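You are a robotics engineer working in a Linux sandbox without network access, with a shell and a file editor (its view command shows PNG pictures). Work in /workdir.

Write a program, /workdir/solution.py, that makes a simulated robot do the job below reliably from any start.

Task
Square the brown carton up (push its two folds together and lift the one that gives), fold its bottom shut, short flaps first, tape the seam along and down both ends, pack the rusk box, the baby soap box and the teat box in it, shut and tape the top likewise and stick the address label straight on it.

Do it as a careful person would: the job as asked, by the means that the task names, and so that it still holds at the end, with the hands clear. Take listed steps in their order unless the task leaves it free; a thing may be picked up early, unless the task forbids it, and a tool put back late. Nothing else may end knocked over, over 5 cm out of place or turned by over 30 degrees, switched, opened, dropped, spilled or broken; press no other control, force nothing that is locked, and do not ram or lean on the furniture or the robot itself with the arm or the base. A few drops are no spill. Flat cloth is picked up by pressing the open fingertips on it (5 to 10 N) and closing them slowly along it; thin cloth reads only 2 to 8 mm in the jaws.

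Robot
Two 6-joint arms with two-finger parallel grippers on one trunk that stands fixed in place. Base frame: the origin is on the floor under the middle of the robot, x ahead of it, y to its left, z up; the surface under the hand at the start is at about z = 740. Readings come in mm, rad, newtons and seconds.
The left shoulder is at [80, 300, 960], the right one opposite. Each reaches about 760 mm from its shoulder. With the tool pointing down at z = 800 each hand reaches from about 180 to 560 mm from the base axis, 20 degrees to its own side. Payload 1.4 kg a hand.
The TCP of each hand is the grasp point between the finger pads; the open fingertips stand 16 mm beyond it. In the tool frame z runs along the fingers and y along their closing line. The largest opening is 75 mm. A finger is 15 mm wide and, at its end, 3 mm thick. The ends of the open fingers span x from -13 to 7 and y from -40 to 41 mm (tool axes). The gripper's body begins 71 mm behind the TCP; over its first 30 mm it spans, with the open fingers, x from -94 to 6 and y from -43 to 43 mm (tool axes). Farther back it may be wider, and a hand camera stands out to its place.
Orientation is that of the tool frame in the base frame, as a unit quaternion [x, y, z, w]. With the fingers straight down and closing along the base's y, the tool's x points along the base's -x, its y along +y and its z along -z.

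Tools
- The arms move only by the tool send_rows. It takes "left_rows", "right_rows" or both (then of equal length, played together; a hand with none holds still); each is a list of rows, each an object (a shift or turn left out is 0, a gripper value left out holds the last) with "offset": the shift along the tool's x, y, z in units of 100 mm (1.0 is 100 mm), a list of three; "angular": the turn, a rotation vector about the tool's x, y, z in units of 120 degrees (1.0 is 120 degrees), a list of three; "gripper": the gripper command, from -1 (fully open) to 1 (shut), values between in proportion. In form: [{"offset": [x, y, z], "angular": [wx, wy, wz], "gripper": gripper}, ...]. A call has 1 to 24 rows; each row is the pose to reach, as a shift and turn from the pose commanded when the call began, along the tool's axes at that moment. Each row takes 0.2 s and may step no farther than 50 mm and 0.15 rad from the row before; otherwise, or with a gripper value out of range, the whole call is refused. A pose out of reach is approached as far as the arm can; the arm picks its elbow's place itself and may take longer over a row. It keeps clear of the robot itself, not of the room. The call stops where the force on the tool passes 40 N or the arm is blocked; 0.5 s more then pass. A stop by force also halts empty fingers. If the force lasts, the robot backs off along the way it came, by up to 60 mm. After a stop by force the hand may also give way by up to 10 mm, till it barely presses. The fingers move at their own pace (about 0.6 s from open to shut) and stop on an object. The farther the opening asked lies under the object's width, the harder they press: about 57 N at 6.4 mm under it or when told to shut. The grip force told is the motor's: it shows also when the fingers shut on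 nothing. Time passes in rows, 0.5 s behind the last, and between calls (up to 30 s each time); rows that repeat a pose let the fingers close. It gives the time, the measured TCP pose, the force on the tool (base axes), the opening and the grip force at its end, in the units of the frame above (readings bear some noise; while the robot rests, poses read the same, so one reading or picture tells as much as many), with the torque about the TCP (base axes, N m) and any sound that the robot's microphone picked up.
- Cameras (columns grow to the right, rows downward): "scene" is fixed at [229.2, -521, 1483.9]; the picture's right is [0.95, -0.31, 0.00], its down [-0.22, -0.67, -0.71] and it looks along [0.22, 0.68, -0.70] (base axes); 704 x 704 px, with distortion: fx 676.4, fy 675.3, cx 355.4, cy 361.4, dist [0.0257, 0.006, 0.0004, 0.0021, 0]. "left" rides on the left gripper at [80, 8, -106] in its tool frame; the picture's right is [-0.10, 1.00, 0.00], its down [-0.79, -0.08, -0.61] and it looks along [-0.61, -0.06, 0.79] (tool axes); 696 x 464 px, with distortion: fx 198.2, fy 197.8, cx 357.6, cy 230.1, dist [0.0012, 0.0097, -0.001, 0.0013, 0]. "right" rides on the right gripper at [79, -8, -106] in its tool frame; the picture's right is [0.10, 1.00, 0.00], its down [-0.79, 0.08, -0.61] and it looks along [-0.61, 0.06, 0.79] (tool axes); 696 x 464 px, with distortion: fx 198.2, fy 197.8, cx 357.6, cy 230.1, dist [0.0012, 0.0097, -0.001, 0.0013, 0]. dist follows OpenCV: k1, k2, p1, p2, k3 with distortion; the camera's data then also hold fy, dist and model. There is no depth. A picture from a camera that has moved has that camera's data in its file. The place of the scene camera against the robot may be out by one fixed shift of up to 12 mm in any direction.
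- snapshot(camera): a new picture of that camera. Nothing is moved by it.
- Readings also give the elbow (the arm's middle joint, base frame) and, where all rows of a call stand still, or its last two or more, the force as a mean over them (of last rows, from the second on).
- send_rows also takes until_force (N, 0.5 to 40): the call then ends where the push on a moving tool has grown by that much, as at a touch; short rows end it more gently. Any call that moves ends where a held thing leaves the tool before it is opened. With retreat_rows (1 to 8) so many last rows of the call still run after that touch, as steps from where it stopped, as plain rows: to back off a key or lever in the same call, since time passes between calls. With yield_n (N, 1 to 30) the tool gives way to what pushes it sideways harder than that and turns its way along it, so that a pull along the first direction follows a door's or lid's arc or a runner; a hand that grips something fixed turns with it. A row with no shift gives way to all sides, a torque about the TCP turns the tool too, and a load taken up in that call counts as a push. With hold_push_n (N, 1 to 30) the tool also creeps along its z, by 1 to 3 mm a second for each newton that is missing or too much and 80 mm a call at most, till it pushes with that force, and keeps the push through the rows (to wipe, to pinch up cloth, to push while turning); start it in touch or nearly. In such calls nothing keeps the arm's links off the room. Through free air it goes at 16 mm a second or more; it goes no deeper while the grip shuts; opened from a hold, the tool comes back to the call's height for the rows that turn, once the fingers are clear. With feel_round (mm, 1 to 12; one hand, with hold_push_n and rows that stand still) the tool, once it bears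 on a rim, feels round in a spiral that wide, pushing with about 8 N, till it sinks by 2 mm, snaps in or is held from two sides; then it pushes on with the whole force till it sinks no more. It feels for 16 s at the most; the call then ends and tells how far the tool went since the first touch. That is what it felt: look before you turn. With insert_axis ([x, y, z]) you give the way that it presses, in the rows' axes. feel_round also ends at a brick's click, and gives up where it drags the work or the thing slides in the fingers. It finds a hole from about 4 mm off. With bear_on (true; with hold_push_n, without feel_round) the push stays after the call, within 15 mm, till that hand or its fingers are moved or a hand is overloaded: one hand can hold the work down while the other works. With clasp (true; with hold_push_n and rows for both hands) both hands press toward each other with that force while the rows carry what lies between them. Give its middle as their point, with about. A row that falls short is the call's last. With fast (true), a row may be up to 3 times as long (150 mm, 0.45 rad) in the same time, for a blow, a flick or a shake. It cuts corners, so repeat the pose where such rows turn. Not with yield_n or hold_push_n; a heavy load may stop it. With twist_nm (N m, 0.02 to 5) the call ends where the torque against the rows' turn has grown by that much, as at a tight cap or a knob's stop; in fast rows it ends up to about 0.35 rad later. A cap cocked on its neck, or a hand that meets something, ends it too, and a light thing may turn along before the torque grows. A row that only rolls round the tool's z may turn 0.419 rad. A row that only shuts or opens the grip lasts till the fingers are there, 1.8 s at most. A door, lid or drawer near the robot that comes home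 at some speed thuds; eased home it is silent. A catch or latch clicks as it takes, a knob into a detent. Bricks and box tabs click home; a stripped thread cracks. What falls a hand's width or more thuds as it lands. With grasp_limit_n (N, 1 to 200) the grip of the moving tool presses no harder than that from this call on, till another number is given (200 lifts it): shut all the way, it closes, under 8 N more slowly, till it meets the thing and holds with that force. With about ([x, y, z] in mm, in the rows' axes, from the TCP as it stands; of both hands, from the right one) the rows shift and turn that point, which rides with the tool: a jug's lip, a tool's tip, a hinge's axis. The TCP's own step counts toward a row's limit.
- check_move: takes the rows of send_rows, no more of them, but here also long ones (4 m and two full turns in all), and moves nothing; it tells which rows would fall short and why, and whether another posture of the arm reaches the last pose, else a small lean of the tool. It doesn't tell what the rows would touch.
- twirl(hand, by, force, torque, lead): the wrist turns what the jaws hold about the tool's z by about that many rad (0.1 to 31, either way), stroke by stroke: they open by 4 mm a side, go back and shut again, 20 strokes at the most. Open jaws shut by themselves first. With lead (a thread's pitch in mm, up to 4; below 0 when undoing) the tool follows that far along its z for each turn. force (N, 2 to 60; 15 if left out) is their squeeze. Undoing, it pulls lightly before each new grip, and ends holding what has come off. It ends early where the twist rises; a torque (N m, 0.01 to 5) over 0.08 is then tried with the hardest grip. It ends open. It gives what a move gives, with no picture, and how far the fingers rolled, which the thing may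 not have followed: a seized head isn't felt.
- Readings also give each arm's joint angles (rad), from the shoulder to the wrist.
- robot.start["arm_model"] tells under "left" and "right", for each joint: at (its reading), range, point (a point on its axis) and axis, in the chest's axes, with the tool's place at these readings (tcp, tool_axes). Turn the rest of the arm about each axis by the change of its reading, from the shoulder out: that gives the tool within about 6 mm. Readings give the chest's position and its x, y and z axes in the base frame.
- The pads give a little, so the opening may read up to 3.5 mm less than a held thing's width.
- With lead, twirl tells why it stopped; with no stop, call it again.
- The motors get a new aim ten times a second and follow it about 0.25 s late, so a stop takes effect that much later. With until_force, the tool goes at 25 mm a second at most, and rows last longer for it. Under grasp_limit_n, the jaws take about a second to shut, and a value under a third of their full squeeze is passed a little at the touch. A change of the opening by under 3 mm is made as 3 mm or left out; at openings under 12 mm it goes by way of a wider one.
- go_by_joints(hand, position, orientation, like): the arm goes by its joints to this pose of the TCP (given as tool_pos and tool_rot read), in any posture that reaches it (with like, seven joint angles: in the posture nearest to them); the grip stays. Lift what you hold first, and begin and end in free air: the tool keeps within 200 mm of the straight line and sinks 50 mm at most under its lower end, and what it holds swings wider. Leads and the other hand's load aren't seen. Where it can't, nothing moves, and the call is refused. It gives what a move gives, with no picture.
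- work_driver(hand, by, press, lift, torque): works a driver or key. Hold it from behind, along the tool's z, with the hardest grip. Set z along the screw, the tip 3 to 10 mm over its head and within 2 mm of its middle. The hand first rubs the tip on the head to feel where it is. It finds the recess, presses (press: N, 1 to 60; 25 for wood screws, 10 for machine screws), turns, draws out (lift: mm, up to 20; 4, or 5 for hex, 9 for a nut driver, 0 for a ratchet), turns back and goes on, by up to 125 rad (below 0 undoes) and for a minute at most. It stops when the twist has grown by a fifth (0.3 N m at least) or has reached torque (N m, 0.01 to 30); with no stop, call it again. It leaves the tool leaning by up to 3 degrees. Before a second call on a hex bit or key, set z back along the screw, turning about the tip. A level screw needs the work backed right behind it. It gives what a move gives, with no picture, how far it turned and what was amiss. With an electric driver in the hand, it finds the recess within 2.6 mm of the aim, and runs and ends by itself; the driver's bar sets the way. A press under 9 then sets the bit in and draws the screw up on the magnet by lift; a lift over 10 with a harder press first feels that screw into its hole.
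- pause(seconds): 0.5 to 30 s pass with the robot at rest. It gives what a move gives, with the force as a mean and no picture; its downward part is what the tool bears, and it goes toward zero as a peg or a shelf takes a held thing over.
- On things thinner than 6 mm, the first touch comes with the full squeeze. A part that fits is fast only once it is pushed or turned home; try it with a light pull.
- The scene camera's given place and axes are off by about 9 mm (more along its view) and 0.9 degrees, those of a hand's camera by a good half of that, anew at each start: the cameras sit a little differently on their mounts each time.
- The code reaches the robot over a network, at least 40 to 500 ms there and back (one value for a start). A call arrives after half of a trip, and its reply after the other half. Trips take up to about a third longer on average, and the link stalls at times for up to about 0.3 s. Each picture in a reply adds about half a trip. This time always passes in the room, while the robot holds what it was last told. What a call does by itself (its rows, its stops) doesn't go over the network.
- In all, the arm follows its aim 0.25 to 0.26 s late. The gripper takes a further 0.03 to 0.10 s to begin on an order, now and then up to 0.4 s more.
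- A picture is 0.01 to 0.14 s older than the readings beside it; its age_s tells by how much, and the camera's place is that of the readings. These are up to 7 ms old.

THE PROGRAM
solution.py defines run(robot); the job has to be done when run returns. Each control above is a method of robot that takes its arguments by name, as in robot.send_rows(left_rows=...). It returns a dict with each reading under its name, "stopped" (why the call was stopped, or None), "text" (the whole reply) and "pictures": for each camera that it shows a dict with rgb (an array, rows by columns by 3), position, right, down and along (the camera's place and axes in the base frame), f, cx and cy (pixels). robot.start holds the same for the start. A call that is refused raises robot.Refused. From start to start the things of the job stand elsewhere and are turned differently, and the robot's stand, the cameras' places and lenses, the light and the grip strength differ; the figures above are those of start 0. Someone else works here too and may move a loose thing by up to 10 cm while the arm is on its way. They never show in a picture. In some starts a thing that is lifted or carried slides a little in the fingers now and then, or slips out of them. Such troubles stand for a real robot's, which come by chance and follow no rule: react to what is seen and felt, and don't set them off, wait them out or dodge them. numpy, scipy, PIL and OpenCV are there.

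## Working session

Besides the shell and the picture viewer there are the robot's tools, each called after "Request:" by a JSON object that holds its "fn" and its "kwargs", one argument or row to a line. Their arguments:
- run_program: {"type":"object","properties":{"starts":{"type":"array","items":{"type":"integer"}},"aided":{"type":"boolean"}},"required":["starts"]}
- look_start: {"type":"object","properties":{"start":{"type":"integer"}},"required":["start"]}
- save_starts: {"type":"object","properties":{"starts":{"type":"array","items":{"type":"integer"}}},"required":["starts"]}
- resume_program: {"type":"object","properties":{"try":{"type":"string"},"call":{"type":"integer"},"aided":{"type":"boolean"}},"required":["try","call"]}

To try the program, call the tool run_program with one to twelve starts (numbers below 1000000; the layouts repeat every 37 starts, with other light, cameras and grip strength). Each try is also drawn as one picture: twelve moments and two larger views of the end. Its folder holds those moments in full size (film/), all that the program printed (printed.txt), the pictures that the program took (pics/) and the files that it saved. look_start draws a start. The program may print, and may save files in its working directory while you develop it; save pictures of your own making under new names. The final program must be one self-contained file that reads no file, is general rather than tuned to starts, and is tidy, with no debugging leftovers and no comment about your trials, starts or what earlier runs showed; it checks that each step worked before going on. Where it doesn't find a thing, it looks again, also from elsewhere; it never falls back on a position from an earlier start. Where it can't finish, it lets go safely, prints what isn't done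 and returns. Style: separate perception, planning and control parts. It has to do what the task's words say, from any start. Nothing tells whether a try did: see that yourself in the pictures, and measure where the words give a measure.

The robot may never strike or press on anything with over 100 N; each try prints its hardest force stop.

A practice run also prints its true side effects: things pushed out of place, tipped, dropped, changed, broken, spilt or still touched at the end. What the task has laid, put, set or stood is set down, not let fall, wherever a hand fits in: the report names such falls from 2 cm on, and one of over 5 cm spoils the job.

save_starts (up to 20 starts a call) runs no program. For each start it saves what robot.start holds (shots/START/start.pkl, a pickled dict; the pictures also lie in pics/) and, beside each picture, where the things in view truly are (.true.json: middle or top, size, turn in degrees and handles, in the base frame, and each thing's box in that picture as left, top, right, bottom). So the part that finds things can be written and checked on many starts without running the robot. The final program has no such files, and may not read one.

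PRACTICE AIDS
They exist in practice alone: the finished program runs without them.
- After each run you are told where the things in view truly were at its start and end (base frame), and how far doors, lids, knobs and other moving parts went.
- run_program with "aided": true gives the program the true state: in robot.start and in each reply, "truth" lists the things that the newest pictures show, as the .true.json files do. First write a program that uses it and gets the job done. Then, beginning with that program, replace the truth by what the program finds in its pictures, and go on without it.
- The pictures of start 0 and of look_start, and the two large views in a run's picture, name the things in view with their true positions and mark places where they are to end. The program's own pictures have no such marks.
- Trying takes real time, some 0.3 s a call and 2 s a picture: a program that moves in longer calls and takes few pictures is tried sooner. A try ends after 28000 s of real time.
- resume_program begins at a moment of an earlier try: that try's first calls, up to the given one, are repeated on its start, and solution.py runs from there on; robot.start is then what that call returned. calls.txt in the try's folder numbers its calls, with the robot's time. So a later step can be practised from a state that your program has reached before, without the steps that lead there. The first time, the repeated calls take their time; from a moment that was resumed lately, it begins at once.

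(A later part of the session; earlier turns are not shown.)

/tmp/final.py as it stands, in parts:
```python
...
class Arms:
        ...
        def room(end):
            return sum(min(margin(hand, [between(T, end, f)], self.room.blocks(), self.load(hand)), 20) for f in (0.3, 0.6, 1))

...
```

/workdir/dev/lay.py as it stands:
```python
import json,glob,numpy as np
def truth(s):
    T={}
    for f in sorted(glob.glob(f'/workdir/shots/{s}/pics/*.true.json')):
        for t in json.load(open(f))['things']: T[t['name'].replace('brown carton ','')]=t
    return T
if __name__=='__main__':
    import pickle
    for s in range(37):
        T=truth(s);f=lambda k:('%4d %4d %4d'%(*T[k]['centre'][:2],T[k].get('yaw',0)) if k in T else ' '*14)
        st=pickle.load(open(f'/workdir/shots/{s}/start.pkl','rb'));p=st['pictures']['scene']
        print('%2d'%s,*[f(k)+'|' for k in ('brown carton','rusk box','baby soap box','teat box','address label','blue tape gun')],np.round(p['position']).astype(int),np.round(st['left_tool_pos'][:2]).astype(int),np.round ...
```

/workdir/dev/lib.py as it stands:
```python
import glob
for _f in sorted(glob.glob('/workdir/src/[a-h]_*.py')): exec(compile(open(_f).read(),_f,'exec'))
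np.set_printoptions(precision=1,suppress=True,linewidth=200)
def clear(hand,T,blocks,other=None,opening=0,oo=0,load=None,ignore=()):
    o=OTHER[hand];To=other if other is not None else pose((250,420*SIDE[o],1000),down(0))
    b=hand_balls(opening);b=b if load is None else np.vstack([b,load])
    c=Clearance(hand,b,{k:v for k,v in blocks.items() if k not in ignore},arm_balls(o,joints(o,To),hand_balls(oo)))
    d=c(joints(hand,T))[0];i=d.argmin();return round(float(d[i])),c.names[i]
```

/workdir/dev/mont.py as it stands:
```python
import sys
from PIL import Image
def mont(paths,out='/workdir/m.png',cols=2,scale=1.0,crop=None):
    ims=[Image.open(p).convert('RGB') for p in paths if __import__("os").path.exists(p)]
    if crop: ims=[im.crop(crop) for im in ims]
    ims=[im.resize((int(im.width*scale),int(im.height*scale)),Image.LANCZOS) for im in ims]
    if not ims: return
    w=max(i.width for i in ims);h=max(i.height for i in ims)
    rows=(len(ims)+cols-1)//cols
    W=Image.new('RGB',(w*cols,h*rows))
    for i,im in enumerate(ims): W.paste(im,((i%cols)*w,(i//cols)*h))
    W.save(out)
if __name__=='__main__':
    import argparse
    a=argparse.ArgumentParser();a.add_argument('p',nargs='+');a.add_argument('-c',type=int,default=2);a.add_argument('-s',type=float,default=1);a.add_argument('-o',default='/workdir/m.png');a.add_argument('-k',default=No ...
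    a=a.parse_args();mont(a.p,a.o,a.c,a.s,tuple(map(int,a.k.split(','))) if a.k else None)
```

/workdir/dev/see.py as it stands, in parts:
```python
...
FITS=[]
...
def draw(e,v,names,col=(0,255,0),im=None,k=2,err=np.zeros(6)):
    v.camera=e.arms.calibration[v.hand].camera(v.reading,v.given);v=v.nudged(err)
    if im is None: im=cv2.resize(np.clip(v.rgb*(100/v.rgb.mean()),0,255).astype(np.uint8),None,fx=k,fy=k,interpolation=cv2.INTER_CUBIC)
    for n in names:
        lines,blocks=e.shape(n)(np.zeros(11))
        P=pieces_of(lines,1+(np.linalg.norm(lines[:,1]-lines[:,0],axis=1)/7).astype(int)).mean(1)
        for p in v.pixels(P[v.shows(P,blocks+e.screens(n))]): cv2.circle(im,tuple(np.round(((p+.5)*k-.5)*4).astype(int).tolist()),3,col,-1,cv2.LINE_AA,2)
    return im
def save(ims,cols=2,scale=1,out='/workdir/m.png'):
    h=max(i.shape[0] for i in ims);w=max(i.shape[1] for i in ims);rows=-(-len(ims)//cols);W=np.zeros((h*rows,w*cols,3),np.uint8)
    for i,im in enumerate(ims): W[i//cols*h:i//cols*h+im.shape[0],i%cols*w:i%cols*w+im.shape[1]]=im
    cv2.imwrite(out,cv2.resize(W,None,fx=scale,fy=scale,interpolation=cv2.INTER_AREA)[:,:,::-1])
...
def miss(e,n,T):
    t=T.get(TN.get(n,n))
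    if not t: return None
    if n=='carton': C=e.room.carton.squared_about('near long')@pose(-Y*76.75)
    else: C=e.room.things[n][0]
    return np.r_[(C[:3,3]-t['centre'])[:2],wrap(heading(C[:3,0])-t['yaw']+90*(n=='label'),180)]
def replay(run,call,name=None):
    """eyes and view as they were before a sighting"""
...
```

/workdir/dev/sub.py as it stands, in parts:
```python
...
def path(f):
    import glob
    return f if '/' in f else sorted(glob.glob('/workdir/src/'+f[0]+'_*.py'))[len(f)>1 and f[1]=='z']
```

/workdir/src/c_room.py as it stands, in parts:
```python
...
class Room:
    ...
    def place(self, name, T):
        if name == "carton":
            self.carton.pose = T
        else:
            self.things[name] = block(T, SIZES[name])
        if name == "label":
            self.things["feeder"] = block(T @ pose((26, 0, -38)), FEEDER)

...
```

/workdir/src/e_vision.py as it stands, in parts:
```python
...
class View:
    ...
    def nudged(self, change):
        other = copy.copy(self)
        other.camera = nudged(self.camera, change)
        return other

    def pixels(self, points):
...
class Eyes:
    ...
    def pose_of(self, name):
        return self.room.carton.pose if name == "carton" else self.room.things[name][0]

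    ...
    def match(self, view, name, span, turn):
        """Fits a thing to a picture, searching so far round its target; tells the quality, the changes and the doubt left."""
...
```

```bash
cd /workdir && cat src/e_vision.py
```

```text
# -------------------------------------------------------------- perception

class View:
    """A hand camera's picture of a target point, with the balls that cover the robot as it then stood."""

    def __init__(self, picture, hand, reading, balls, target):
        self.rgb, self.hand, self.reading, self.balls, self.target = picture["rgb"], hand, reading, balls, target
        self.tone = cv2.GaussianBlur(np.log(self.rgb.astype(np.float32) + 20), (0, 0), 0.7)
        self.given = self.camera = pose(picture["position"], frame(picture["along"], picture["right"]))
        self.focal, self.middle = (picture["f"], picture.get("fy", picture["f"])), (picture["cx"], picture["cy"])
        self.distortion = picture.get("dist", np.zeros(5))

    def nudged(self, change):
        other = copy.copy(self)
        other.camera = nudged(self.camera, change)
        return other

    def pixels(self, points):
        x, y, depth = np.moveaxis(app(inv(self.camera), points), -1, 0)
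        x, y = np.clip([x, y] / np.maximum(depth, 0.001), -3, 3)
        k1, k2, p1, p2, k3 = self.distortion
        r = x * x + y * y
        radial = 1 + r * (k1 + r * (k2 + r * k3))
        bent = [x * radial + 2 * p1 * x * y + p2 * (r + 2 * x * x), y * radial + p1 * (r + 2 * y * y) + 2 * p2 * x * y]
        return np.stack(bent, -1) * self.focal + self.middle

    def shows(self, points, blocks):
        """Which points are in the picture and behind neither the robot nor these blocks."""
        pixels = self.pixels(points)
        seen = ((pixels > 6) & (pixels < np.subtract(self.rgb.shape[1::-1], 7))).all(1)
        seen[seen] = in_sight(self.camera[:3, 3], points[seen], blocks, self.balls)
        return seen

    def sample(self, image, pixels):
        return cv2.remap(image, pixels.astype(np.float32), None, cv2.INTER_LINEAR, borderMode=cv2.BORDER_REPLICATE)

    def edge_profiles(self, ends, reach):
        """For pieces of line (pixels): their normals, and how clear an edge runs along each at each sideways offset."""
        normals = unit(ends[:, 1] - ends[:, 0]) @ [[0, 1], [-1, 0]]
        spots = np.linspace(ends[:, 0], ends[:, 1], 15, axis=1)[:, 1::2]
        pixels = spots[:, :, None] + normals[:, None, None] * np.arange(-reach - 1, reach + 1.1, 0.5)[:, None]
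        tones = self.sample(self.tone, pixels.reshape(len(ends), -1, 2)).reshape(*pixels.shape[:3], 3).mean(1)
        steps = tones[:, 4:] - tones[:, :-4]
        steps = np.hypot(steps.mean(-1), 2 * steps.std(-1))
        peaks = steps >= cv2.dilate(steps, np.ones((1, 5)))
        return normals, peaks * steps ** 2 / (steps ** 2 + (0.02 + cv2.blur(steps, (25, 1))) ** 2)


def in_sight(eye, points, blocks, balls):
    centres, radii = balls[0][0] - eye, balls[1]
    along = unit(points - eye) @ centres.T
    nearest = np.clip(along, 0, np.linalg.norm(points - eye, axis=1)[:, None])
    seen = ((centres ** 2).sum(1) + nearest * (nearest - 2 * along) > radii ** 2).all(1)
    for T, half in blocks:
        start, rays = app(inv(T), eye), (points - eye) @ T[:3, :3] + 1e-9
        inner = np.maximum(half - 0.6, 0.01) * np.sign(rays)
        seen &= np.maximum(((-inner - start) / rays).max(1), 0) >= np.minimum(((inner - start) / rays).min(1), 1)
    return seen


CUBE = np.array([(x, y, z) for x in (-1, 1) for y in (-1, 1) for z in (-1, 1)])
CUBE_EDGES = np.array([(a, b) for a in CUBE for b in CUBE if (a <= b).all() and (b - a).sum() == 2])


def edges_of(blocks):
    """The blocks' edges as pairs of ends, but for the very short ones."""
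    return np.concatenate([app(T, CUBE_EDGES[(CUBE_EDGES[:, 1] - CUBE_EDGES[:, 0]) @ half > 5] * half) for T, half in blocks])


def pieces_of(lines, counts):
    """Cuts lines into so many pieces each."""
    index = np.arange(counts.sum()) - np.repeat(counts.cumsum() - counts, counts)
    parts = (index[:, None] + (0, 1)) / np.repeat(counts, counts)[:, None]
    a, b = np.repeat(lines, counts, axis=0).transpose(1, 0, 2)
    return a[:, None] + (b - a)[:, None] * parts[..., None]


def fit_round(view, shape, screens, root, state, scatter):
    """One search for the state that lays a shape's lines on the picture's edges.

    root @ state gives the shape's numbers and, last, the camera's six; a priori the state is standard normal.
    The search starts from states strewn by 'scatter'.  It tells the best, its information matrix and its quality.
    """
    def projected(s):
        return view.nudged(root[-6:] @ s).pixels(pieces_of(shape(root[:-6] @ s)[0], counts))

    lines, blocks = shape(root[:-6] @ state)
    counts = 1 + (np.linalg.norm(lines[:, 1] - lines[:, 0], axis=1) / 16).astype(int)
    ends = projected(state)
    lengths = np.linalg.norm(ends[:, 1] - ends[:, 0], axis=1)
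    used = view.nudged(root[-6:] @ state).shows(pieces_of(lines, counts).mean(1), blocks + screens) & (lengths > 1)
    if used.sum() < 8:
        return state, np.eye(len(state)), 0.0
    shifts = np.stack([(projected(state + step) - ends)[used].mean(1) * 100 for step in np.eye(len(state)) / 100], -1)
    reach = int(8 + min(2.5 * scatter * np.median(np.linalg.norm(shifts, axis=-1)), 50))
    normals, edges = view.edge_profiles(ends[used], reach)
    slopes, worth = (shifts * normals[..., None]).sum(1), np.minimum(lengths[used] / 8, 1)
    rows, grid = np.arange(len(edges)), np.arange(-reach, reach + 0.1, 0.5)
    moves = np.random.default_rng(0).normal(size=(6 * reach - 47, len(state))) * scatter
    moves[0] = 0
    for width in np.geomspace(1 + reach / 10, 1, 10):
        kernel = np.exp(-((grid[:, None] - grid) / width) ** 2 / 2)
        mass = edges @ kernel + 1e-9
        at = np.clip(np.rint(2 * (moves @ slopes.T + reach)), 0, len(grid) - 1).astype(int)
        weights = (mass / (mass + 0.3))[rows, at] * worth / width ** 2 / 2
        information = (slopes.T * weights[:, None]) @ slopes + np.eye(len(state))
        pulls = (weights * (edges * grid @ kernel / mass)[rows, at]) @ slopes - state
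        moves = np.linalg.solve(information, pulls[..., None])[..., 0]
    beyond_chance = mass - cv2.blur(mass, (25, 1))
    support = beyond_chance[rows, at] @ worth - ((state + moves) ** 2).sum(1) / 6
    best = support.argmax()
    return state + moves[best], information[best], support[best] / (worth.sum() + 2)


def fit(view, shape, screens, doubt):
    """The numbers that lay a shape (a function of them, giving lines and blocks) on the picture, their covariance and quality."""
    values, vectors = np.linalg.eigh(doubt)
    root = (vectors * np.sqrt(np.abs(values)))[:, values > 1e-6]
    state = np.zeros(root.shape[1])
    for scatter in (1, 0.3, 0, 0):
        state, information, quality = fit_round(view, shape, screens, root, state, scatter)
    return root @ state, root @ np.linalg.solve(information, root.T), quality


def grain(image):
    """How clear an edge there is at each pixel, split by its direction into two signed parts."""
    dy, dx = np.gradient(np.atleast_3d(image), axis=(0, 1))
    power = (dx * dx + dy * dy).sum(-1)
    scale = power + cv2.blur(power, (11, 11)) + 0.0003
    return [cv2.GaussianBlur(part.sum(-1) / scale, (0, 0), 1) for part in (dx * dx - dy * dy, 2 * dx * dy)]


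def tinted(tone, tint, brightness):
    hue, saturation, value = cv2.split(cv2.cvtColor(np.exp(tone) - 19, cv2.COLOR_RGB2HSV))
    (mid_hue, hue_range), (pale, strong), dim = tint
    return (abs(wrap(hue - mid_hue)) < hue_range) & (pale <= saturation) & (saturation < strong) & (value > dim * brightness)


def likely_places(view, top, outline, tint, screens, span, turns, cell=3.0):
    """Shifts and turns of a level outline, last known at the pose top, that lay it on edges and on its own colour.

    A thing without a tint is as brown as the table, so for it the edges between browns count most.
    """
    def response(layer, pattern):
        return cv2.filter2D(layer.astype(np.float32), -1, pattern / np.maximum(pattern, 0).sum())[rim:-rim, rim:-rim]

    rim = int(np.linalg.norm(np.vstack(outline), axis=1).max() / cell) + 10
    ticks = np.arange(-span - rim * cell, span + rim * cell, cell)
    shifts = np.stack(np.meshgrid(ticks, ticks, 0.0), -1)[:, :, 0] + (view.target - top[:3, 3]) * (1, 1, 0)
    ground = top[:3, 3] + shifts
    seen = view.shows(ground.reshape(-1, 3), screens).reshape(ground.shape[:2])
    tone = view.sample(view.tone, view.pixels(ground))
    coloured = seen & tinted(tone, tint or BROWN, np.percentile(view.rgb.max(-1), 70))
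    weight = 1 if tint else 0.25 + (cv2.blur(coloured.astype(np.float32), (11, 11)) > 0.75)
    layers = [part * seen * weight for part in grain(tone)]
    scores = []
    for turn in turns:
        mask = np.zeros((2 * rim + 1,) * 2, np.float32)
        for polygon in outline:
            corners = rim + (polygon @ (rot(Z, turn) @ top[:3, :3]).T)[:, :2] / cell
            cv2.fillPoly(mask, [np.rint(16 * corners).astype(np.int32)], 1, shift=4)
        mask = cv2.GaussianBlur(mask, (0, 0), 0.8)
        edges = sum(cv2.filter2D(layer.astype(np.float32), -1, pattern) for layer, pattern in zip(layers, grain(mask)))
        if tint:
            colour = np.maximum(response(coloured, mask - cv2.GaussianBlur(mask, (0, 0), 6)) - 0.15, 0) * (response(seen, mask) > 0.75)
        else:
            colour = response(coloured, mask) > 0.5
        scores.append(edges[rim:-rim, rim:-rim] * colour)
    scores = np.array(scores)
    peaks = np.argwhere((scores == maximum_filter(scores, (3, 9, 9))) & (scores > max(0.4 * scores.max(), 0)))
    best = sorted(peaks, key=lambda at: -scores[tuple(at)])
    return [np.r_[shifts[rim + row, rim + column], 0, 0, turns[i]] for i, row, column in best]


def tape_probes(line, normal):
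    """Rows of points along a line on the carton: two on the tape, and one on each side of it."""
    return np.linspace(*line, 12)[:, None] + np.outer((-5, 5, -50, 50), Y) + normal


def tape_cover(view, C, line, normal, screens=()):
    """The share of a line on the carton at C that is seen to be more orange than the card on both sides."""
    points = app(C, tape_probes(line, normal))
    tones = view.sample(view.tone, view.pixels(points))
    # The first measure holds in any shade, the second under any sheen.
    orange = np.stack([tones @ ORANGE, np.log(np.maximum(np.exp(tones) @ (2, -1, -1), 1))], -1)
    covered = (orange[:, :2].min(1) > np.median(orange[:, 2:], 0).max(0) + 0.08).any(1)
    return (covered & view.shows(points[:, 0], [shut_block(C), *screens])).mean()


GUN_HANDLE, GUN_HUB = (-86.5, -17.5, 1), (37.5, 10, 24.7)
GUN_BLUE = [rectangle(GUN_HANDLE, 131, 26), circle(GUN_HUB, 37)]
GUN_RINGS = np.concatenate([np.stack([ring, np.roll(ring, 1, 0)], 1) for ring in (circle(GUN_HUB, 37), circle(GUN_HUB, 54))])


def rigid_shape(name, T):
    """A function that gives, for a change of a thing's pose, its lines and the blocks of its own that may hide them."""
    def shape(change):
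        blocks = [(nudged(T, change) @ at, half) for at, half in parts]
        return np.concatenate([edges_of(blocks), app(nudged(T, change), rings)]), blocks

    parts, rings = [block(np.eye(4), SIZES[name])], np.zeros((0, 2, 3))
    if name == "gun":
        parts, rings = [block(pose(GUN_HANDLE), (129, 21.3, 26))], GUN_RINGS
    if name == "label":
        parts.append(block(pose((30.5, 0, -38.5)), (104, 117, 73)))
    return shape


def carton_shape(carton):
    """The same for the carton, without the hinges of flaps that stand straight and the seams of those that are shut."""
    def shape(change):
        blocks = carton.nudged(change).panels()
        return edges_of(blocks)[plain], blocks

    ends = app(inv(carton.pose), edges_of(carton.panels()))
    inner = (abs(ends.mean(1)[:, :2]) < (HALF_LENGTH - 8, HALF_WIDTH - 2.5)).all(1)
    plain = np.ones(len(ends), bool)
    for end, straight in (1, max(carton.flaps.values()) < 25), (-1, carton.other_end_open):
        plain &= ~((abs(ends[..., 2] - end * HALF_HEIGHT) < 6).all(1) & (straight | inner))
    return shape


TINTS = {"label": ((0, 181), (0, 0.3), 0.5),            # hue and its range, saturation from and to, least brightness
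         "stuck label": ((0, 181), (0, 0.25), 0.5),
         "rusk box": ((30, 12), (0.63, 1), 0.9),
         "baby soap box": ((350, 22), (0.15, 0.5), 0.9),
         "teat box": ((176, 25), (0.22, 1), 0.3),
         "gun": ((216, 16), (0.3, 1), 0.3)}
BROWN = ((29, 14), (0.28, 0.75), 0)
ORANGE = (1, 0, -1)
CAMERA_PLACE, LINE_OF_SIGHT = np.array([80, 0, -106]), rot(Y, -14) @ Z
CAMERA_NOISE = np.array([1.6, 1.6, 1.6, 0.3, 0.3, 0.3])
GOOD_FIT = {"carton": 0.18, "gun": 0.28, "label": 0.28, "stuck label": 0.33, **dict.fromkeys(GOODS, 0.25)}
MOST_TURN = {"gun": 180, **dict.fromkeys(GOODS, 90)}
LEAP_COST = 0.05        # how much better a fit has to be where a thing is not expected
TAPE_WORTH = 0.15, 0.06, 0.06       # how much it counts for a fit that it has tape on the seam and on each end
# How far a thing may lie from where it is sought: shift and turn, then a carton's skew and flaps.
LOOSE = (9, 9, 0, 0, 0, 4)
LYING = (9, 9, 2, 0, 0, 4, 7, 1, 1, 0, 1)
OPEN = (*LOOSE, 5, 3, 3, 3, 3)
BENT = (*LOOSE, 4, 9, 9, 9, 9)
AJAR = (5, 5, 0, 0, 0, 2.5, 2, 0, 0, 8, 8)
SHUT = (*LOOSE, 1.5)


class Eyes:
    """Finds things with the hand cameras.  One Kalman filter holds the doubt about them and about both arms."""

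    def __init__(self, arms):
        self.arms, self.room = arms, arms.room
        sizes = {LEFT: 15, RIGHT: 15, "carton": 11, **dict.fromkeys(TINTS, 6)}
        self.slots = dict(zip(sizes, np.split(np.arange(sum(sizes.values())), np.cumsum([*sizes.values()]))))
        self.doubt = np.zeros((sum(sizes.values()),) * 2)
        for hand in HANDS:
            self.distrust(hand, Calibration.SPREAD)

    def distrust(self, name, spread):
        slot = self.slots[name]
        self.doubt[slot], self.doubt[:, slot] = 0, 0
        self.doubt[slot[:len(spread)], slot[:len(spread)]] = np.square(spread)

    def view(self, hand, target):
        arms = self.arms
        picture, parts = arms.picture(hand), []
        for h in HANDS:
            balls = hand_balls(arms.opening[h])
            balls[:, 3] = np.maximum(balls[:, 3], 5 - 0.11 * balls[:, 2])
            parts.append(arm_balls(h, joints(h, arms.read[h]), balls[balls[:, 0] < 8] if h == hand else balls))
        return View(picture, hand, arms.reading[hand], [np.hstack(part) for part in zip(*parts)], target)

    def register(self, view):
        """Places a picture's camera by the newest calibration."""
        view.camera = self.arms.calibration[view.hand].camera(view.reading, view.given)

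    def pose_of(self, name):
        return self.room.carton.pose if name == "carton" else self.room.things[name][0]

    def shape(self, name):
        return carton_shape(self.room.carton) if name == "carton" else rigid_shape(name, self.pose_of(name))

    def extent(self, name):
        """Points spread over a thing."""
        points = self.shape(name)(np.zeros(11))[0].reshape(-1, 3)
        return points[np.unique(np.rint(points / 30), axis=0, return_index=True)[1]]

    def screens(self, name):
        """The blocks that may hide a thing."""
        others = [other for other in (*GOODS, "gun", "feeder", "stand") if other != {"label": "feeder"}.get(name, name)]
        carton = self.room.carton.panels() if self.room.carton and name != "carton" else []
        return carton + [self.room.things[other] for other in others if other in self.room.things]

    def places(self, view, name, span, turn):
        """Changes that take a thing to where the picture seems to show it."""
        if name == "gun":
            top, outline = raised(self.pose_of(name), 18), GUN_BLUE
        else:
            corners = self.shape(name)(np.zeros(11))[0].reshape(-1, 3)
            corners = corners[corners[:, 2] > corners[:, 2].max() - 12]
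            middle, size, yaw = cv2.minAreaRect(corners[:, :2].astype(np.float32))
            top, outline = pose((*middle, np.percentile(corners[:, 2], 75)), rot(Z, yaw)), [rectangle(0, *size)]
        turns = np.arange(-turn, turn + 1, 5 if name == "carton" or turn < 10 else 10)
        leaps = likely_places(view, top, outline, TINTS.get(name), self.screens(name), span, turns)
        if name == "carton" and self.room.carton.skew > 80:
            others = np.array([self.pose_of(other)[:3, 3] for other in TINTS if other in self.room.things])
            return [leap for leap in leaps if Obstacles({name: block(nudged(top, leap), (*size, 200))})(others).min() > 0][:9]
        return leaps[:5]

    def match(self, view, name, span, turn):
        """Fits a thing to a picture, searching so far round its target; tells the quality, the changes and the doubt left."""
        def merit(change, _, quality, leap):
            if name == "carton" and self.room.carton.taped:
                C = nudged(self.pose_of(name), leap[:6] + change[:6])
                quality += sum(worth * tape_cover(view.nudged(change[-6:]), C, *line[1:]) for line, worth in zip(TAPE_LINES, TAPE_WORTH))
            return quality - LEAP_COST * leap.any()

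        calibration, slot, shape = self.arms.calibration[view.hand], self.slots[name], self.shape(name)
        self.register(view)
        effect = np.zeros((len(slot) + 6, len(self.doubt)))
        effect[:-6, slot] = np.eye(len(slot))
        effect[-6:, self.slots[view.hand]] = np.transpose([
            10 * change_from(view.camera, calibration.nudged(step).camera(view.reading, view.given)) for step in np.eye(15) / 10])
        prior = effect @ self.doubt @ effect.T + np.diag(np.r_[np.zeros(len(slot)), CAMERA_NOISE ** 2])
        leaps = [np.pad(leap, (0, len(slot) - 6)) for leap in [np.zeros(6)] + (self.places(view, name, span, turn) if span else [])]
        fits = [(*fit(view, lambda change: shape(leap + change), self.screens(name), prior), leap) for leap in leaps]
        change, posterior, quality, leap = max(fits, key=lambda found: merit(*found))
        sight_note(self, view, name, fits)
        gain = self.doubt @ effect.T @ np.linalg.pinv(prior, 1e-9, hermitian=True)
        changes = gain @ change
        changes[slot] += leap
        return quality - LEAP_COST * leap.any(), changes, self.doubt - gain @ (prior - posterior) @ gain.T

    def sight(self, views, name, span=0, turn=0):
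        """Searches pictures for a thing, so far round their targets, and learns from the best fit; tells if it was seen."""
        quality, changes, doubt = max((self.match(view, name, span, turn) for view in views), key=lambda found: found[0])
        if quality < GOOD_FIT[name]:
            return False
        self.doubt = doubt
        for other, slot in self.slots.items():
            if other in HANDS:
                self.arms.recalibrate(other, self.arms.calibration[other].nudged(changes[slot]))
            elif other == "carton" and self.room.carton:
                vars(self.room.carton).update(vars(self.room.carton.nudged(changes[slot])))
            elif other in self.room.things:
                self.room.place(other, nudged(self.pose_of(other), changes[slot]))
        return True

    def viewpoints(self, hand, points, name, normal):
        """Free and reachable poses from which the hand's camera sees these points well, good and near ones first."""
        def worth(T):
            x, y, z = (app(inv(T), points) - CAMERA_PLACE).T
            eye = app(T, CAMERA_PLACE)
            free = (x < 0.12 * z) & (-x < 0.55 * z + np.minimum(abs(y), 0.5 * z)) & (abs(y) < 1.1 * z)
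            return (free * in_sight(eye, points, screens, clearance.other_arm) * (unit(eye - points) @ normal)).mean()

        arms, middle = self.arms, points.mean(0)
        clearance, screens = arms.clearance(hand), self.screens(name)
        least = 190 + 0.7 * np.linalg.norm(points - middle, axis=1).max()
        turns = [aimed(tilt, yaw, roll) for tilt in (6, 20, 34, 48) for yaw in range(-150, 181, 30) for roll in range(-160, 161, 40)]
        poses = [put(middle, R, CAMERA_PLACE + LINE_OF_SIGHT * distance) for R in turns for distance in (least, least + 80)]
        poses = [(worth(T), T) for T in poses if is_easy(hand, T) and (clearance(joints(hand, T)) > clearance.wanted).all()]
        enough = max([0.2] + [0.85 * value for value, _ in poses])
        poses = [(stride(hand, T, arms.aim[hand]) / 4000 - value, T) for value, T in poses if value > enough]
        return [T for _, T in sorted(poses, key=lambda rated: rated[0])]

    def views(self, hand, points, name, count, here=False, normal=Z):
        """Pictures of these points: the first from near by, each further one from as different a posture as there is."""
        used, middle = [], middle_of(points)
        if here:
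            yield self.view(hand, middle)
        poses = self.viewpoints(hand, points, name, normal)
        for _ in poses[:count]:
            used.append(max(poses, key=lambda T: min([stride(hand, T, U) for U in used], default=0)))
            try:
                self.arms.travel(hand, used[-1], jaws=0)
            except Trouble:
                if hand in self.arms.held:
                    raise
            yield self.view(hand, middle)

    def find(self, name, hand, spread=LOOSE, here=False):
        """Looks round a thing's last place, from several sides till a picture bears out where it is; tells its pose."""
        for view in self.views(hand, self.extent(name), name, 5, here):
            before = self.pose_of(name)
            self.distrust(name, spread)
            seen = self.sight([view], name, 140, MOST_TURN.get(name, 30))
            self.distrust(name, ())
            if seen and near(before, self.pose_of(name), 22, 0.2):
                return self.pose_of(name)
        raise Trouble(f"the {name} is not to be seen")

    def tell_apart(self, states):
        """Takes the carton to be in that one of these states (pose, skew) which best fits a few pictures."""
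        def quality(state):
            carton.pose, carton.skew = state
            return sum(self.match(view, "carton", 160, 40)[0] for view in views)

        carton, views = self.room.carton, list(self.views(LEFT, self.extent("carton"), "carton", 3))
        self.distrust("carton", LYING)
        log('apart', [round(100 * quality(state)) for state in states])
        carton.pose, carton.skew = max(states, key=quality)
        self.find("carton", LEFT, LYING if abs(carton.skew) > 5 else SHUT)

    def is_in_place(self, name, hand, spread=LOOSE):
        """Tells from one picture, taken where the hand is, whether a thing is still where it was found."""
        self.distrust(name, spread)
        quality, changes, _ = self.match(self.view(hand, middle_of(self.extent(name))), name, 120, 5)
        self.distrust(name, ())
        place_note(self, name, hand, quality, changes[self.slots[name]])
        return DRY or quality > GOOD_FIT[name] and np.linalg.norm(changes[self.slots[name]][:2]) < 10

    def looks_white(self, name, hand):
        """Tells from one picture, taken where the hand is, whether a label's place is lighter than its surroundings."""
        view = self.view(hand, self.pose_of(name)[:3, 3])
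        self.register(view)
        points = app(self.pose_of(name), LATTICE * SIZES[name] / 3)
        log('white', np.median(view.sample(view.tone, view.pixels(points[None]))) - np.median(view.tone))
        return np.median(view.sample(view.tone, view.pixels(points[None]))) > np.median(view.tone) - 0.05

    def gun_hub(self):
        """The pixels that the blue hub of the held tape gun fills in the right hand's camera."""
        hub = app(self.arms.read[RIGHT] @ inv(self.arms.held[RIGHT].grip), GUN_HUB)
        view = self.view(RIGHT, hub)
        patches = cv2.connectedComponents((view.tone @ ORANGE < 0.05).astype(np.uint8))[1]
        column, row = view.pixels(hub).astype(int)
        return patches == patches[row, column]

    def sees_tape(self, hand, line, normal):
        C = self.room.carton.pose
        for view in self.views(hand, app(C, tape_probes(line, normal)).reshape(-1, 3), None, 3, normal=C[:3, :3] @ unit(normal + Z)):
            self.register(view)
            tape_note(self, view, tape_cover(view, C, line, normal))
            if DRY or tape_cover(view, C, line, normal, self.screens(None)) > 0.9:
                return True
        return False

    def discover(self, views, name):
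        """Searches pictures for a thing whose place is not yet known; the flat carton lies along the table, as the label does."""
        if name == "carton" and "label" not in self.room.things:
            return False
        self.room.lay_out(name, pose(TABLE * Z - 500 * X, self.pose_of("label")[:3, :3] if name == "carton" else np.eye(3)))
        self.distrust(name, LOOSE)
        if not self.sight(views, name, 230, {**MOST_TURN, "label": 60, "carton": 25}[name]):
            self.room.take_out(name)
            return False
        for view in views:
            self.sight([view], name)
        return True

    def survey(self):
        """Finds all things, and calibrates each arm by looking at them from several postures."""
        missing = THINGS
        for hand in HANDS[::-1]:
            self.arms.park(hand)
        for count in (1, 3):
            views = []
            for hand, out, aside in ((LEFT, 450, 260), (LEFT, 450, 0), (RIGHT, 400, -130), (RIGHT, 380, -430), (RIGHT, 100, -540)):
                self.arms.park(OTHER[hand])
                views += self.views(hand, np.vstack([circle((out, aside, TABLE), radius) for radius in (100, 200)]), None, count)
            missing = [name for name in missing if not self.discover(views, name)]
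            if not missing:
                break
        else:
            raise Trouble("not found: " + ", ".join(missing))
        self.room.furnish()
        for hand in HANDS[::-1]:
            self.arms.park(OTHER[hand])
            for target, count in ("carton", 3), ("label" if hand == LEFT else "gun", 2):
                for view in self.views(hand, self.extent(target), target, count):
                    for name in THINGS:
                        self.sight([view], name)
        for name in THINGS:
            self.distrust(name, ())
```

```bash
cd /workdir && cat dev/logs.sh; ls runs/096_start27 runs/096_start27/pics | head -40; head -c 2500 runs/096_start27/log.txt
```

```text
#!/bin/bash
# logs.sh [RUN]: logs of all starts of a run, sightings of one picture on one line
n=${1:-$(ls /workdir/runs | sort -V | tail -1 | cut -d_ -f1)}
for d in /workdir/runs/${n}_start*; do echo "# $(basename $d)"; awk '{ if ($1 ~ /^@/ && $1==p) {$1="";$2="";$3=""; sub(/^ +/,""); printf " | %s",$0} else {printf "\n%s",$0; p=$1} } END {print ""}' $d/log.txt | grep -v '^$' | grep -E "${2:-.}"; tail -4 $d/printed.txt; done
runs/096_start27:
calls.txt
film
film.png
log.txt
pics
printed.txt
solution.py
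st
trouble106.pkl
trouble106.png
trouble160.pkl
trouble160.png
trouble214.pkl
trouble214.png
trouble53.pkl
trouble53.png
v
who.txt

runs/096_start27/pics:
000_left.json
000_left.png
000_right.json
000_right.png
000_scene.json
000_scene.png
005_left.json
005_left.png
007_left.json
007_left.png
011_right.json
011_right.png
015_right.json
015_right.png
017_right.json
017_right.png
021_left.json
021_left.png
025_left.json
@14 survey r rusk [50,62,0,10,0] [-1,-5,0]1 
@14 survey r baby [43,0,0,-1,0] [-1,-2,0]0 
@14 survey r teat [44,0,0,0,0] [-1,-4,0]-1 
@14 survey r labe [58,10,25,8,13] [-4,-1,0]0 
@14 survey r gun [0,0,7,25,8] NO 
@14 survey r cart [14,41,33,14,2] [-4,-4,0]~1 
@53 survey r gun [0,0,2,0,0,0,0,9,0,18,30,18,17,10,7] NO 
TROUBLE @53 not found: gun survey:2243 survey:1197
@68 survey r rusk [51,62,0,13,0] [-4,0,0]-1 
@68 survey r baby [42,0,0,0,0] [-6,-3,0]-1 
@68 survey r teat [45,0,0,0,0] [-4,-3,0]-2 
@68 survey r labe [58,13,10,15,13] [-8,-4,0]-1 
@68 survey r gun [0,0,0,16,8] NO 
@68 survey r cart [12,40,26,18,2] [-10,-3,0]~3 
@106 survey r gun [0,0,0,0,0,0,0,9,0,18,25,20,18,10,8] NO 
TROUBLE @106 not found: gun survey:2243 survey:1197
@122 survey r rusk [51,62,0,12,0] [-6,-1,0]-2 
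@122 survey r baby [42,0,4,0,0] [-8,-3,0]-1 
@122 survey r teat [47,0,0,0,0] [-4,-3,0]-2 
@122 survey r labe [57,11,10,11,13] [-10,-5,0]-1 
@122 survey r gun [0,0,0,17,5] NO 
@122 survey r cart [14,39,26,17,2] [-13,-4,0]~3 
@160 survey r gun [0,0,0,0,0,0,0,14,0,18,24,22,22,0,5] NO 
TROUBLE @160 not found: gun survey:2243 survey:1197
@176 survey r rusk [51,63,0,14,0] [-6,0,0]-2 
@176 survey r baby [42,0,9,0,0] [-8,-3,0]-1 
@176 survey r teat [44,0,0,0,0] [-5,-3,0]-2 
@176 survey r labe [57,6,13,13,14] [-10,-5,0]-1 
@176 survey r gun [0,0,0,16,0] NO 
@176 survey r cart [12,39,26,18,3] [-14,-4,0]~3 
@214 survey r gun [0,0,0,0,0,0,0,9,0,19,31,20,18,9,6] NO 
TROUBLE @214 not found: gun survey:2243 survey:1197
FAIL gave up find the things
```

```bash
cd /workdir && python3 dev/mont.py runs/096_start27/pics/015_right.png runs/096_start27/pics/017_right.png runs/096_start26/pics/015_right.png runs/096_start27/pics/000_scene.png -c 2 -s 1; sed -n 59,90p dev/harness.py; cat dev/see.py | head -60; ls runs/096_start27/v | head -30
```

```text
def vision_miss(eyes, name, T):
    if name != 'carton':
        t = T.get(TN.get(name, name)); C = eyes.pose_of(name)
        return t and f"{ints(C[:3, 3] - t['centre'])}{wrap(heading(C[:3, 0]) - t['yaw'] + 90 * ('label' in name), 180):.0f}"
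    P = np.array([b[0][:3, 3] for b in eyes.room.carton.panels()]); e = {}
    for k, t in T.items():
        if k == 'brown carton' or 'wall' in k or 'flap' in k:
            Q = P[::3] if 'flap' not in k else np.delete(P, slice(0, 12, 3), 0); d = Q - t['centre']; e[k] = d[np.linalg.norm(d, axis=1).argmin()]
    if e: m = np.median([*e.values()], 0); return f"{ints(m)}~{max(np.linalg.norm(v - m) for v in e.values()):.0f}"
def sight_note(eyes, view, name, fits): eyes.fits.append([100 * f[2] for f in fits])
_sight = Eyes.sight
def noted_sight(eyes, views, name, span=0, turn=0):
    if DRY: return True
    r = eyes.arms.robot; eyes.fits = []
    for view in views: pickle.dump(dict(state_of(r.job), view={k: v for k, v in vars(view).items() if k not in ('rgb', 'tone')}, truth=view.truth, args=(name, span, turn)), open(f'v/{view.n}_{name[:4]}{span or ""}.pkl', 'wb'))
    ok = _sight(eyes, views, name, span, turn); f = sys._getframe()
    while (not isinstance(f.f_locals.get('self'), Job) or f.f_code.co_name in ('reach_for', 'approach', 'pinch')) and f.f_code.co_name not in ('trial', 'survey'): f = f.f_back
    c = eyes.room.carton
    if span: log(f'@{view.n} {f.f_code.co_name} {view.hand[0]} {name[:4]}', ints(eyes.fits[0] if len(views) == 1 else [max(q) for q in eyes.fits]), vision_miss(eyes, name, r.now if len(views) == 1 else r.truth) if ok else 'NO', ints([c.skew, *c.flaps.values()]) if name == 'carton' and len(views) == 1 else '')
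    return ok
def place_note(eyes, name, hand, q, ch):
    r = eyes.arms.robot; f = sys._getframe()
    while not isinstance(f.f_locals.get('self'), Job) or f.f_code.co_name in ('reach_for', 'pinch'): f = f.f_back
    if not DRY: log(f'@{r.n} glance {f.f_code.co_name} {hand[0]} {name[:4]}', ints(eyes.fits[-1]), ints(ch[:2]), vision_miss(eyes, name, r.now))
Eyes.fits = []
_view = Eyes.view
def noted_view(eyes, hand, target):
    v = _view(eyes, hand, target); r = eyes.arms.robot; v.n, v.truth = r.n, r.now
    if not DRY: os.makedirs('v', exist_ok=True); cv2.imwrite(f'v/{r.n}.png', v.rgb[:, :, ::-1])
    return v
Eyes.view = noted_view
Eyes.sight = noted_sight
from lib import *
import os
if os.path.exists("/workdir/m.png"): os.remove("/workdir/m.png")
import lib,pickle,json,glob,time
from lay import truth
class Still:
    def __init__(s,start): s.start=start;s.next=None
    def snapshot(s,camera): return s.next or s.start
FITS=[]
lib.sight_note=lambda eyes,view,name,fits: FITS.__setitem__(slice(None),fits)
def eyes_at(s):
    r=Still(pickle.load(open(f'/workdir/shots/{s%37}/start.pkl','rb')));return Eyes(Arms(r,Room()))
def pkl_view(e,f,cam=None):
    p=pickle.load(open(f,'rb'));cam=cam or min(HANDS,key=lambda h:np.linalg.norm(p['read'][h][:3,3]-p['position']));r={'pictures':{cam:p}}
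    if 'jpg' in p: p['rgb']=cv2.imdecode(p['jpg'],1)
    for h in HANDS: T=p['read'][h];r.update({h+'_tool_pos':T[:3,3],h+'_tool_rot':Rotation.from_matrix(T[:3,:3]).as_quat(),h+'_width':p['opening'][h]})
    e.arms.robot.next=r;v=e.view(cam,np.array([450,0,740.]));v.truth=p['truth'];v.p=p;return v
def draw(e,v,names,col=(0,255,0),im=None,k=2,err=np.zeros(6)):
    v.camera=e.arms.calibration[v.hand].camera(v.reading,v.given);v=v.nudged(err)
    if im is None: im=cv2.resize(np.clip(v.rgb*(100/v.rgb.mean()),0,255).astype(np.uint8),None,fx=k,fy=k,interpolation=cv2.INTER_CUBIC)
    for n in names:
        lines,blocks=e.shape(n)(np.zeros(11))
        P=pieces_of(lines,1+(np.linalg.norm(lines[:,1]-lines[:,0],axis=1)/7).astype(int)).mean(1)
        for p in v.pixels(P[v.shows(P,blocks+e.screens(n))]): cv2.circle(im,tuple(np.round(((p+.5)*k-.5)*4).astype(int).tolist()),3,col,-1,cv2.LINE_AA,2)
    return im
def save(ims,cols=2,scale=1,out='/workdir/m.png'):
    h=max(i.shape[0] for i in ims);w=max(i.shape[1] for i in ims);rows=-(-len(ims)//cols);W=np.zeros((h*rows,w*cols,3),np.uint8)
    for i,im in enumerate(ims): W[i//cols*h:i//cols*h+im.shape[0],i%cols*w:i%cols*w+im.shape[1]]=im
    cv2.imwrite(out,cv2.resize(W,None,fx=scale,fy=scale,interpolation=cv2.INTER_AREA)[:,:,::-1])
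def tpose(t): return pose(t['centre'],rot(Z,t['yaw']))
TN={'label':'address label','gun':'blue tape gun','carton':'brown carton'}
def miss(e,n,T):
    t=T.get(TN.get(n,n))
    if not t: return None
    if n=='carton': C=e.room.carton.squared_about('near long')@pose(-Y*76.75)
    else: C=e.room.things[n][0]
    return np.r_[(C[:3,3]-t['centre'])[:2],wrap(heading(C[:3,0])-t['yaw']+90*(n=='label'),180)]
def replay(run,call,name=None):
    """eyes and view as they were before a sighting"""
    d=glob.glob(f'/workdir/runs/{run}')[0];st=pickle.load(open(sorted(glob.glob(f'{d}/v/{call}_{(name or "")[:4]}*.pkl'))[-1],'rb'))
    e=eyes_at(0);e.room.things=st['things']
    if st['carton']: e.room.carton=Carton(None,0);e.room.carton.__dict__.update(st['carton'])
    for h in HANDS: e.arms.calibration[h]=Calibration(h,st['errors'][h])
    e.doubt=st['doubt'];rgb=cv2.imread(f'{d}/v/{call}.png')[:,:,::-1].copy()
    v=View(dict(rgb=rgb,position=X,along=Z,right=X,f=1,cx=0,cy=0),None,None,None,None);vars(v).update(st['view']);v.truth=st['truth'];v.args=st['args'];v.st=st
    return e,v
101.png
101_gun230.pkl
103.png
103_gun230.pkl
106.png
106_gun230.pkl
113.png
113_baby.pkl
113_baby230.pkl
113_cart.pkl
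113_cart230.pkl
113_gun230.pkl
113_labe.pkl
113_labe230.pkl
113_rusk.pkl
113_rusk230.pkl
113_teat.pkl
113_teat230.pkl
115.png
115_baby.pkl
115_baby230.pkl
115_cart.pkl
115_cart230.pkl
115_gun230.pkl
115_labe.pkl
115_labe230.pkl
115_rusk.pkl
115_rusk230.pkl
115_teat.pkl
115_teat230.pkl
```

View /workdir/m.png

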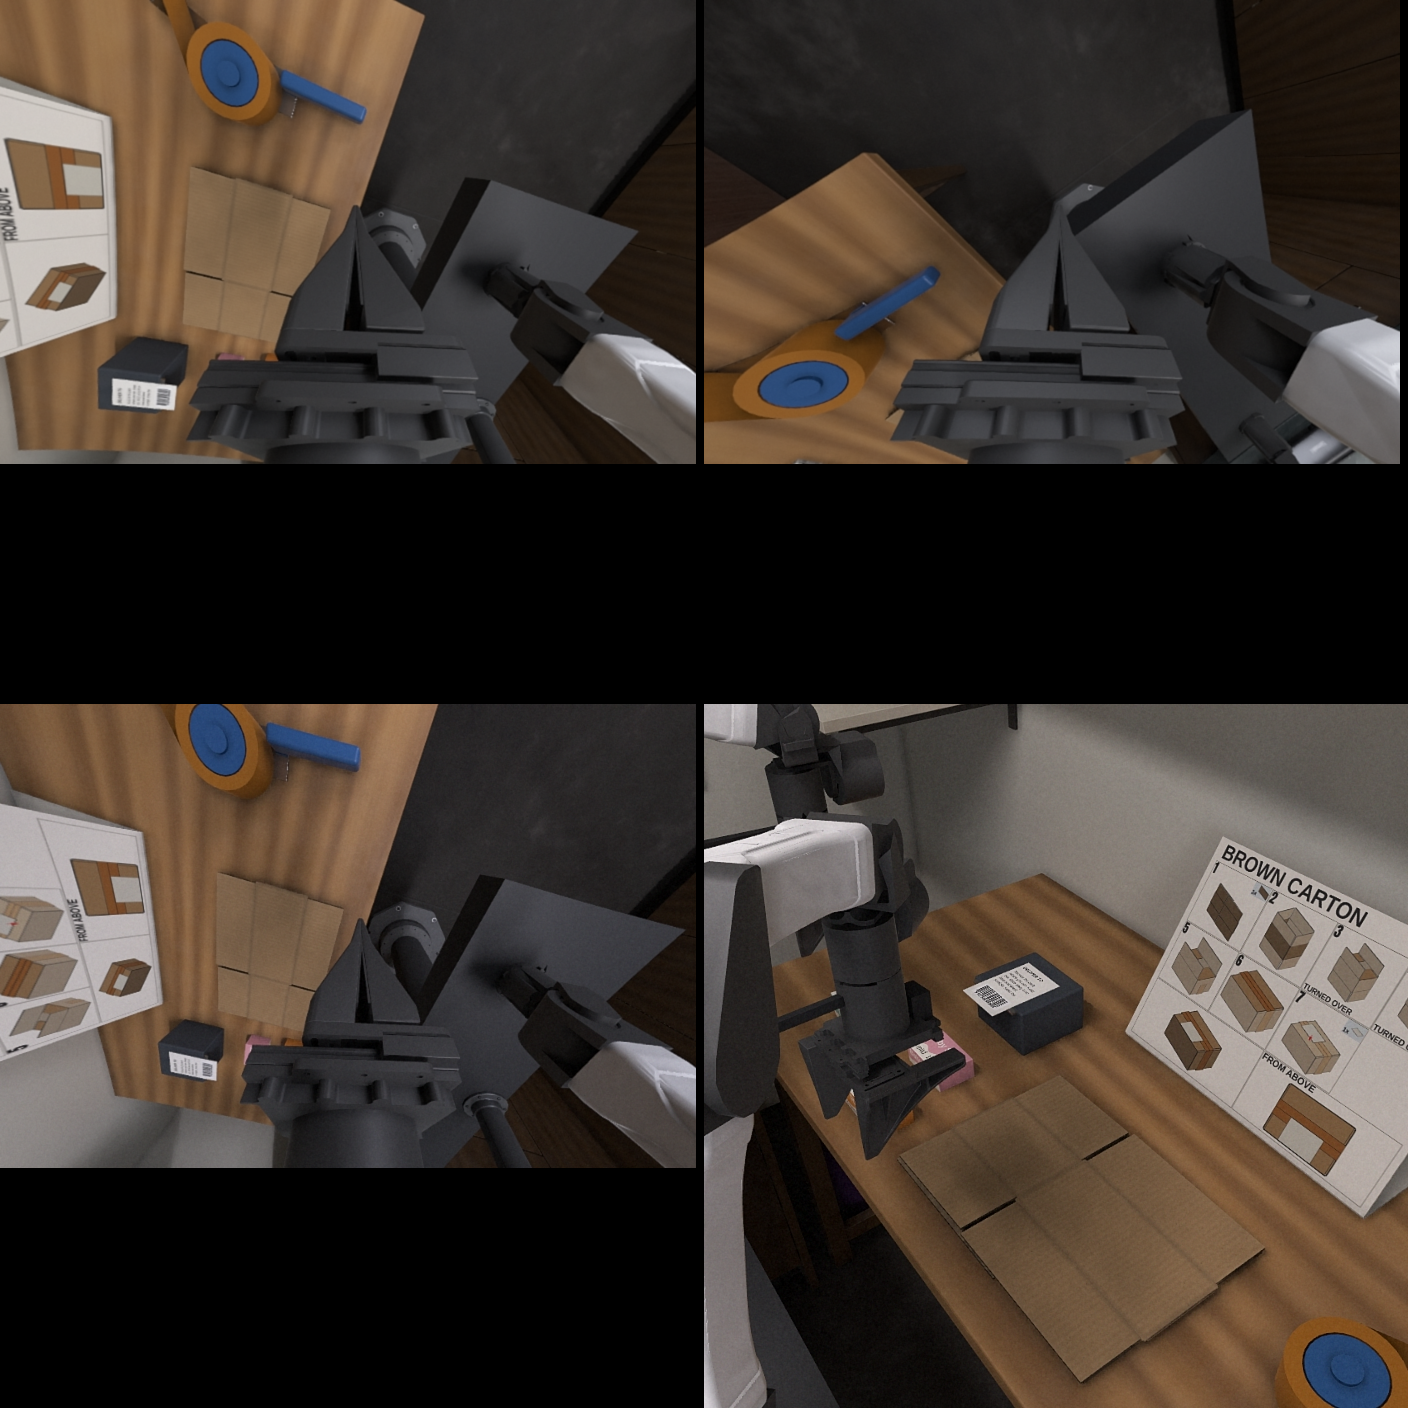

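```bash
cd /workdir/dev && ls ../runs/096_start27/v | grep gun | sort -n | head -8; python3 - <<'E'
from see import *
ims=[]
for run,c in (('096_start27',12),('096_start26',12)):
  for c in sorted(int(os.path.basename(f).split('_')[0]) for f in glob.glob(f'/workdir/runs/{run}/v/*gun230.pkl'))[3:4]+([41,43] if '27' in run else []):
    try: e,v=replay(run,c,'gun2')
    except Exception as x: print(c,x); continue
    q,ch,d=e.match(v,'gun',230,180)
    print(run,c,q,[round(f[2],2) for f in FITS], v.focal, v.truth.get('blue tape gun'))
    best=max(FITS,key=lambda f:f[2])
    e.room.place('gun',nudged(e.pose_of('gun'),best[0][:6]+best[3])); print(miss(e,'gun',v.truth),best[0].round(1))
    im=draw(e,v,['gun'],err=best[0][-6:],k=3); p=v.pixels(e.pose_of('gun')[:3,3])*3
    x,y=int(max(p[0]-380,0)),int(max(p[1]-280,0)); ims.append(im[y:y+560,x:x+760])
save(ims)
E
```

```text
4_gun230.pkl
6_gun230.pkl
9_gun230.pkl
12_gun230.pkl
14_gun230.pkl
17_gun230.pkl
20_gun230.pkl
22_gun230.pkl
096_start27 12 0.20437139230932633 [0.0, np.float64(0.25)] (198.2, 197.8) {'name': 'blue tape gun', 'centre': [503.0, -459.0, 769.0], 'size': [307.0, 125.0, 58.0], 'yaw': -3.0, 'tilt': 0, 'foot_top_z': [740.0, 798.0], 'handles': [[409.0, -471.0, 769.0]]}
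[40.6 -5.9 -5.1] [-8.4  6.1  0.   0.   0.   1.9 -2.4 -8.8 -5.5  2.6 -1.  -1.1]
096_start27 41 0.13472285175779647 [0.0, np.float64(0.18), np.float64(0.13), np.float64(0.11), np.float64(0.11), np.float64(0.12)] (198.2, 197.8) {'name': 'blue tape gun', 'centre': [503.0, -459.0, 769.0], 'size': [307.0, 125.0, 58.0], 'yaw': -3.0, 'tilt': 0, 'foot_top_z': [740.0, 798.0], 'handles': [[409.0, -471.0, 769.0]]}
[  2.1 -53.    0.9] [-7.9  1.   0.   0.   0.  -2.1  1.6 -0.2 -1.3  0.1  0.3  0.1]
43 list index out of range
096_start26 12 0.44659086764284417 [np.float64(0.01), np.float64(0.5), np.float64(0.22), np.float64(0.22)] (198.2, 197.8) {'name': 'blue tape gun', 'centre': [544.0, -502.0, 769.0], 'size': [307.0, 125.0, 58.0], 'yaw': 4.0, 'tilt': 0, 'foot_top_z': [740.0, 798.0], 'handles': [[452.0, -526.0, 769.0]]}
[ 4.4  0.9 -0.1] [-15.6   5.9   0.    0.    0.    3.9   7.4  -5.4  -6.8   1.3   1.4  -0.2]
```

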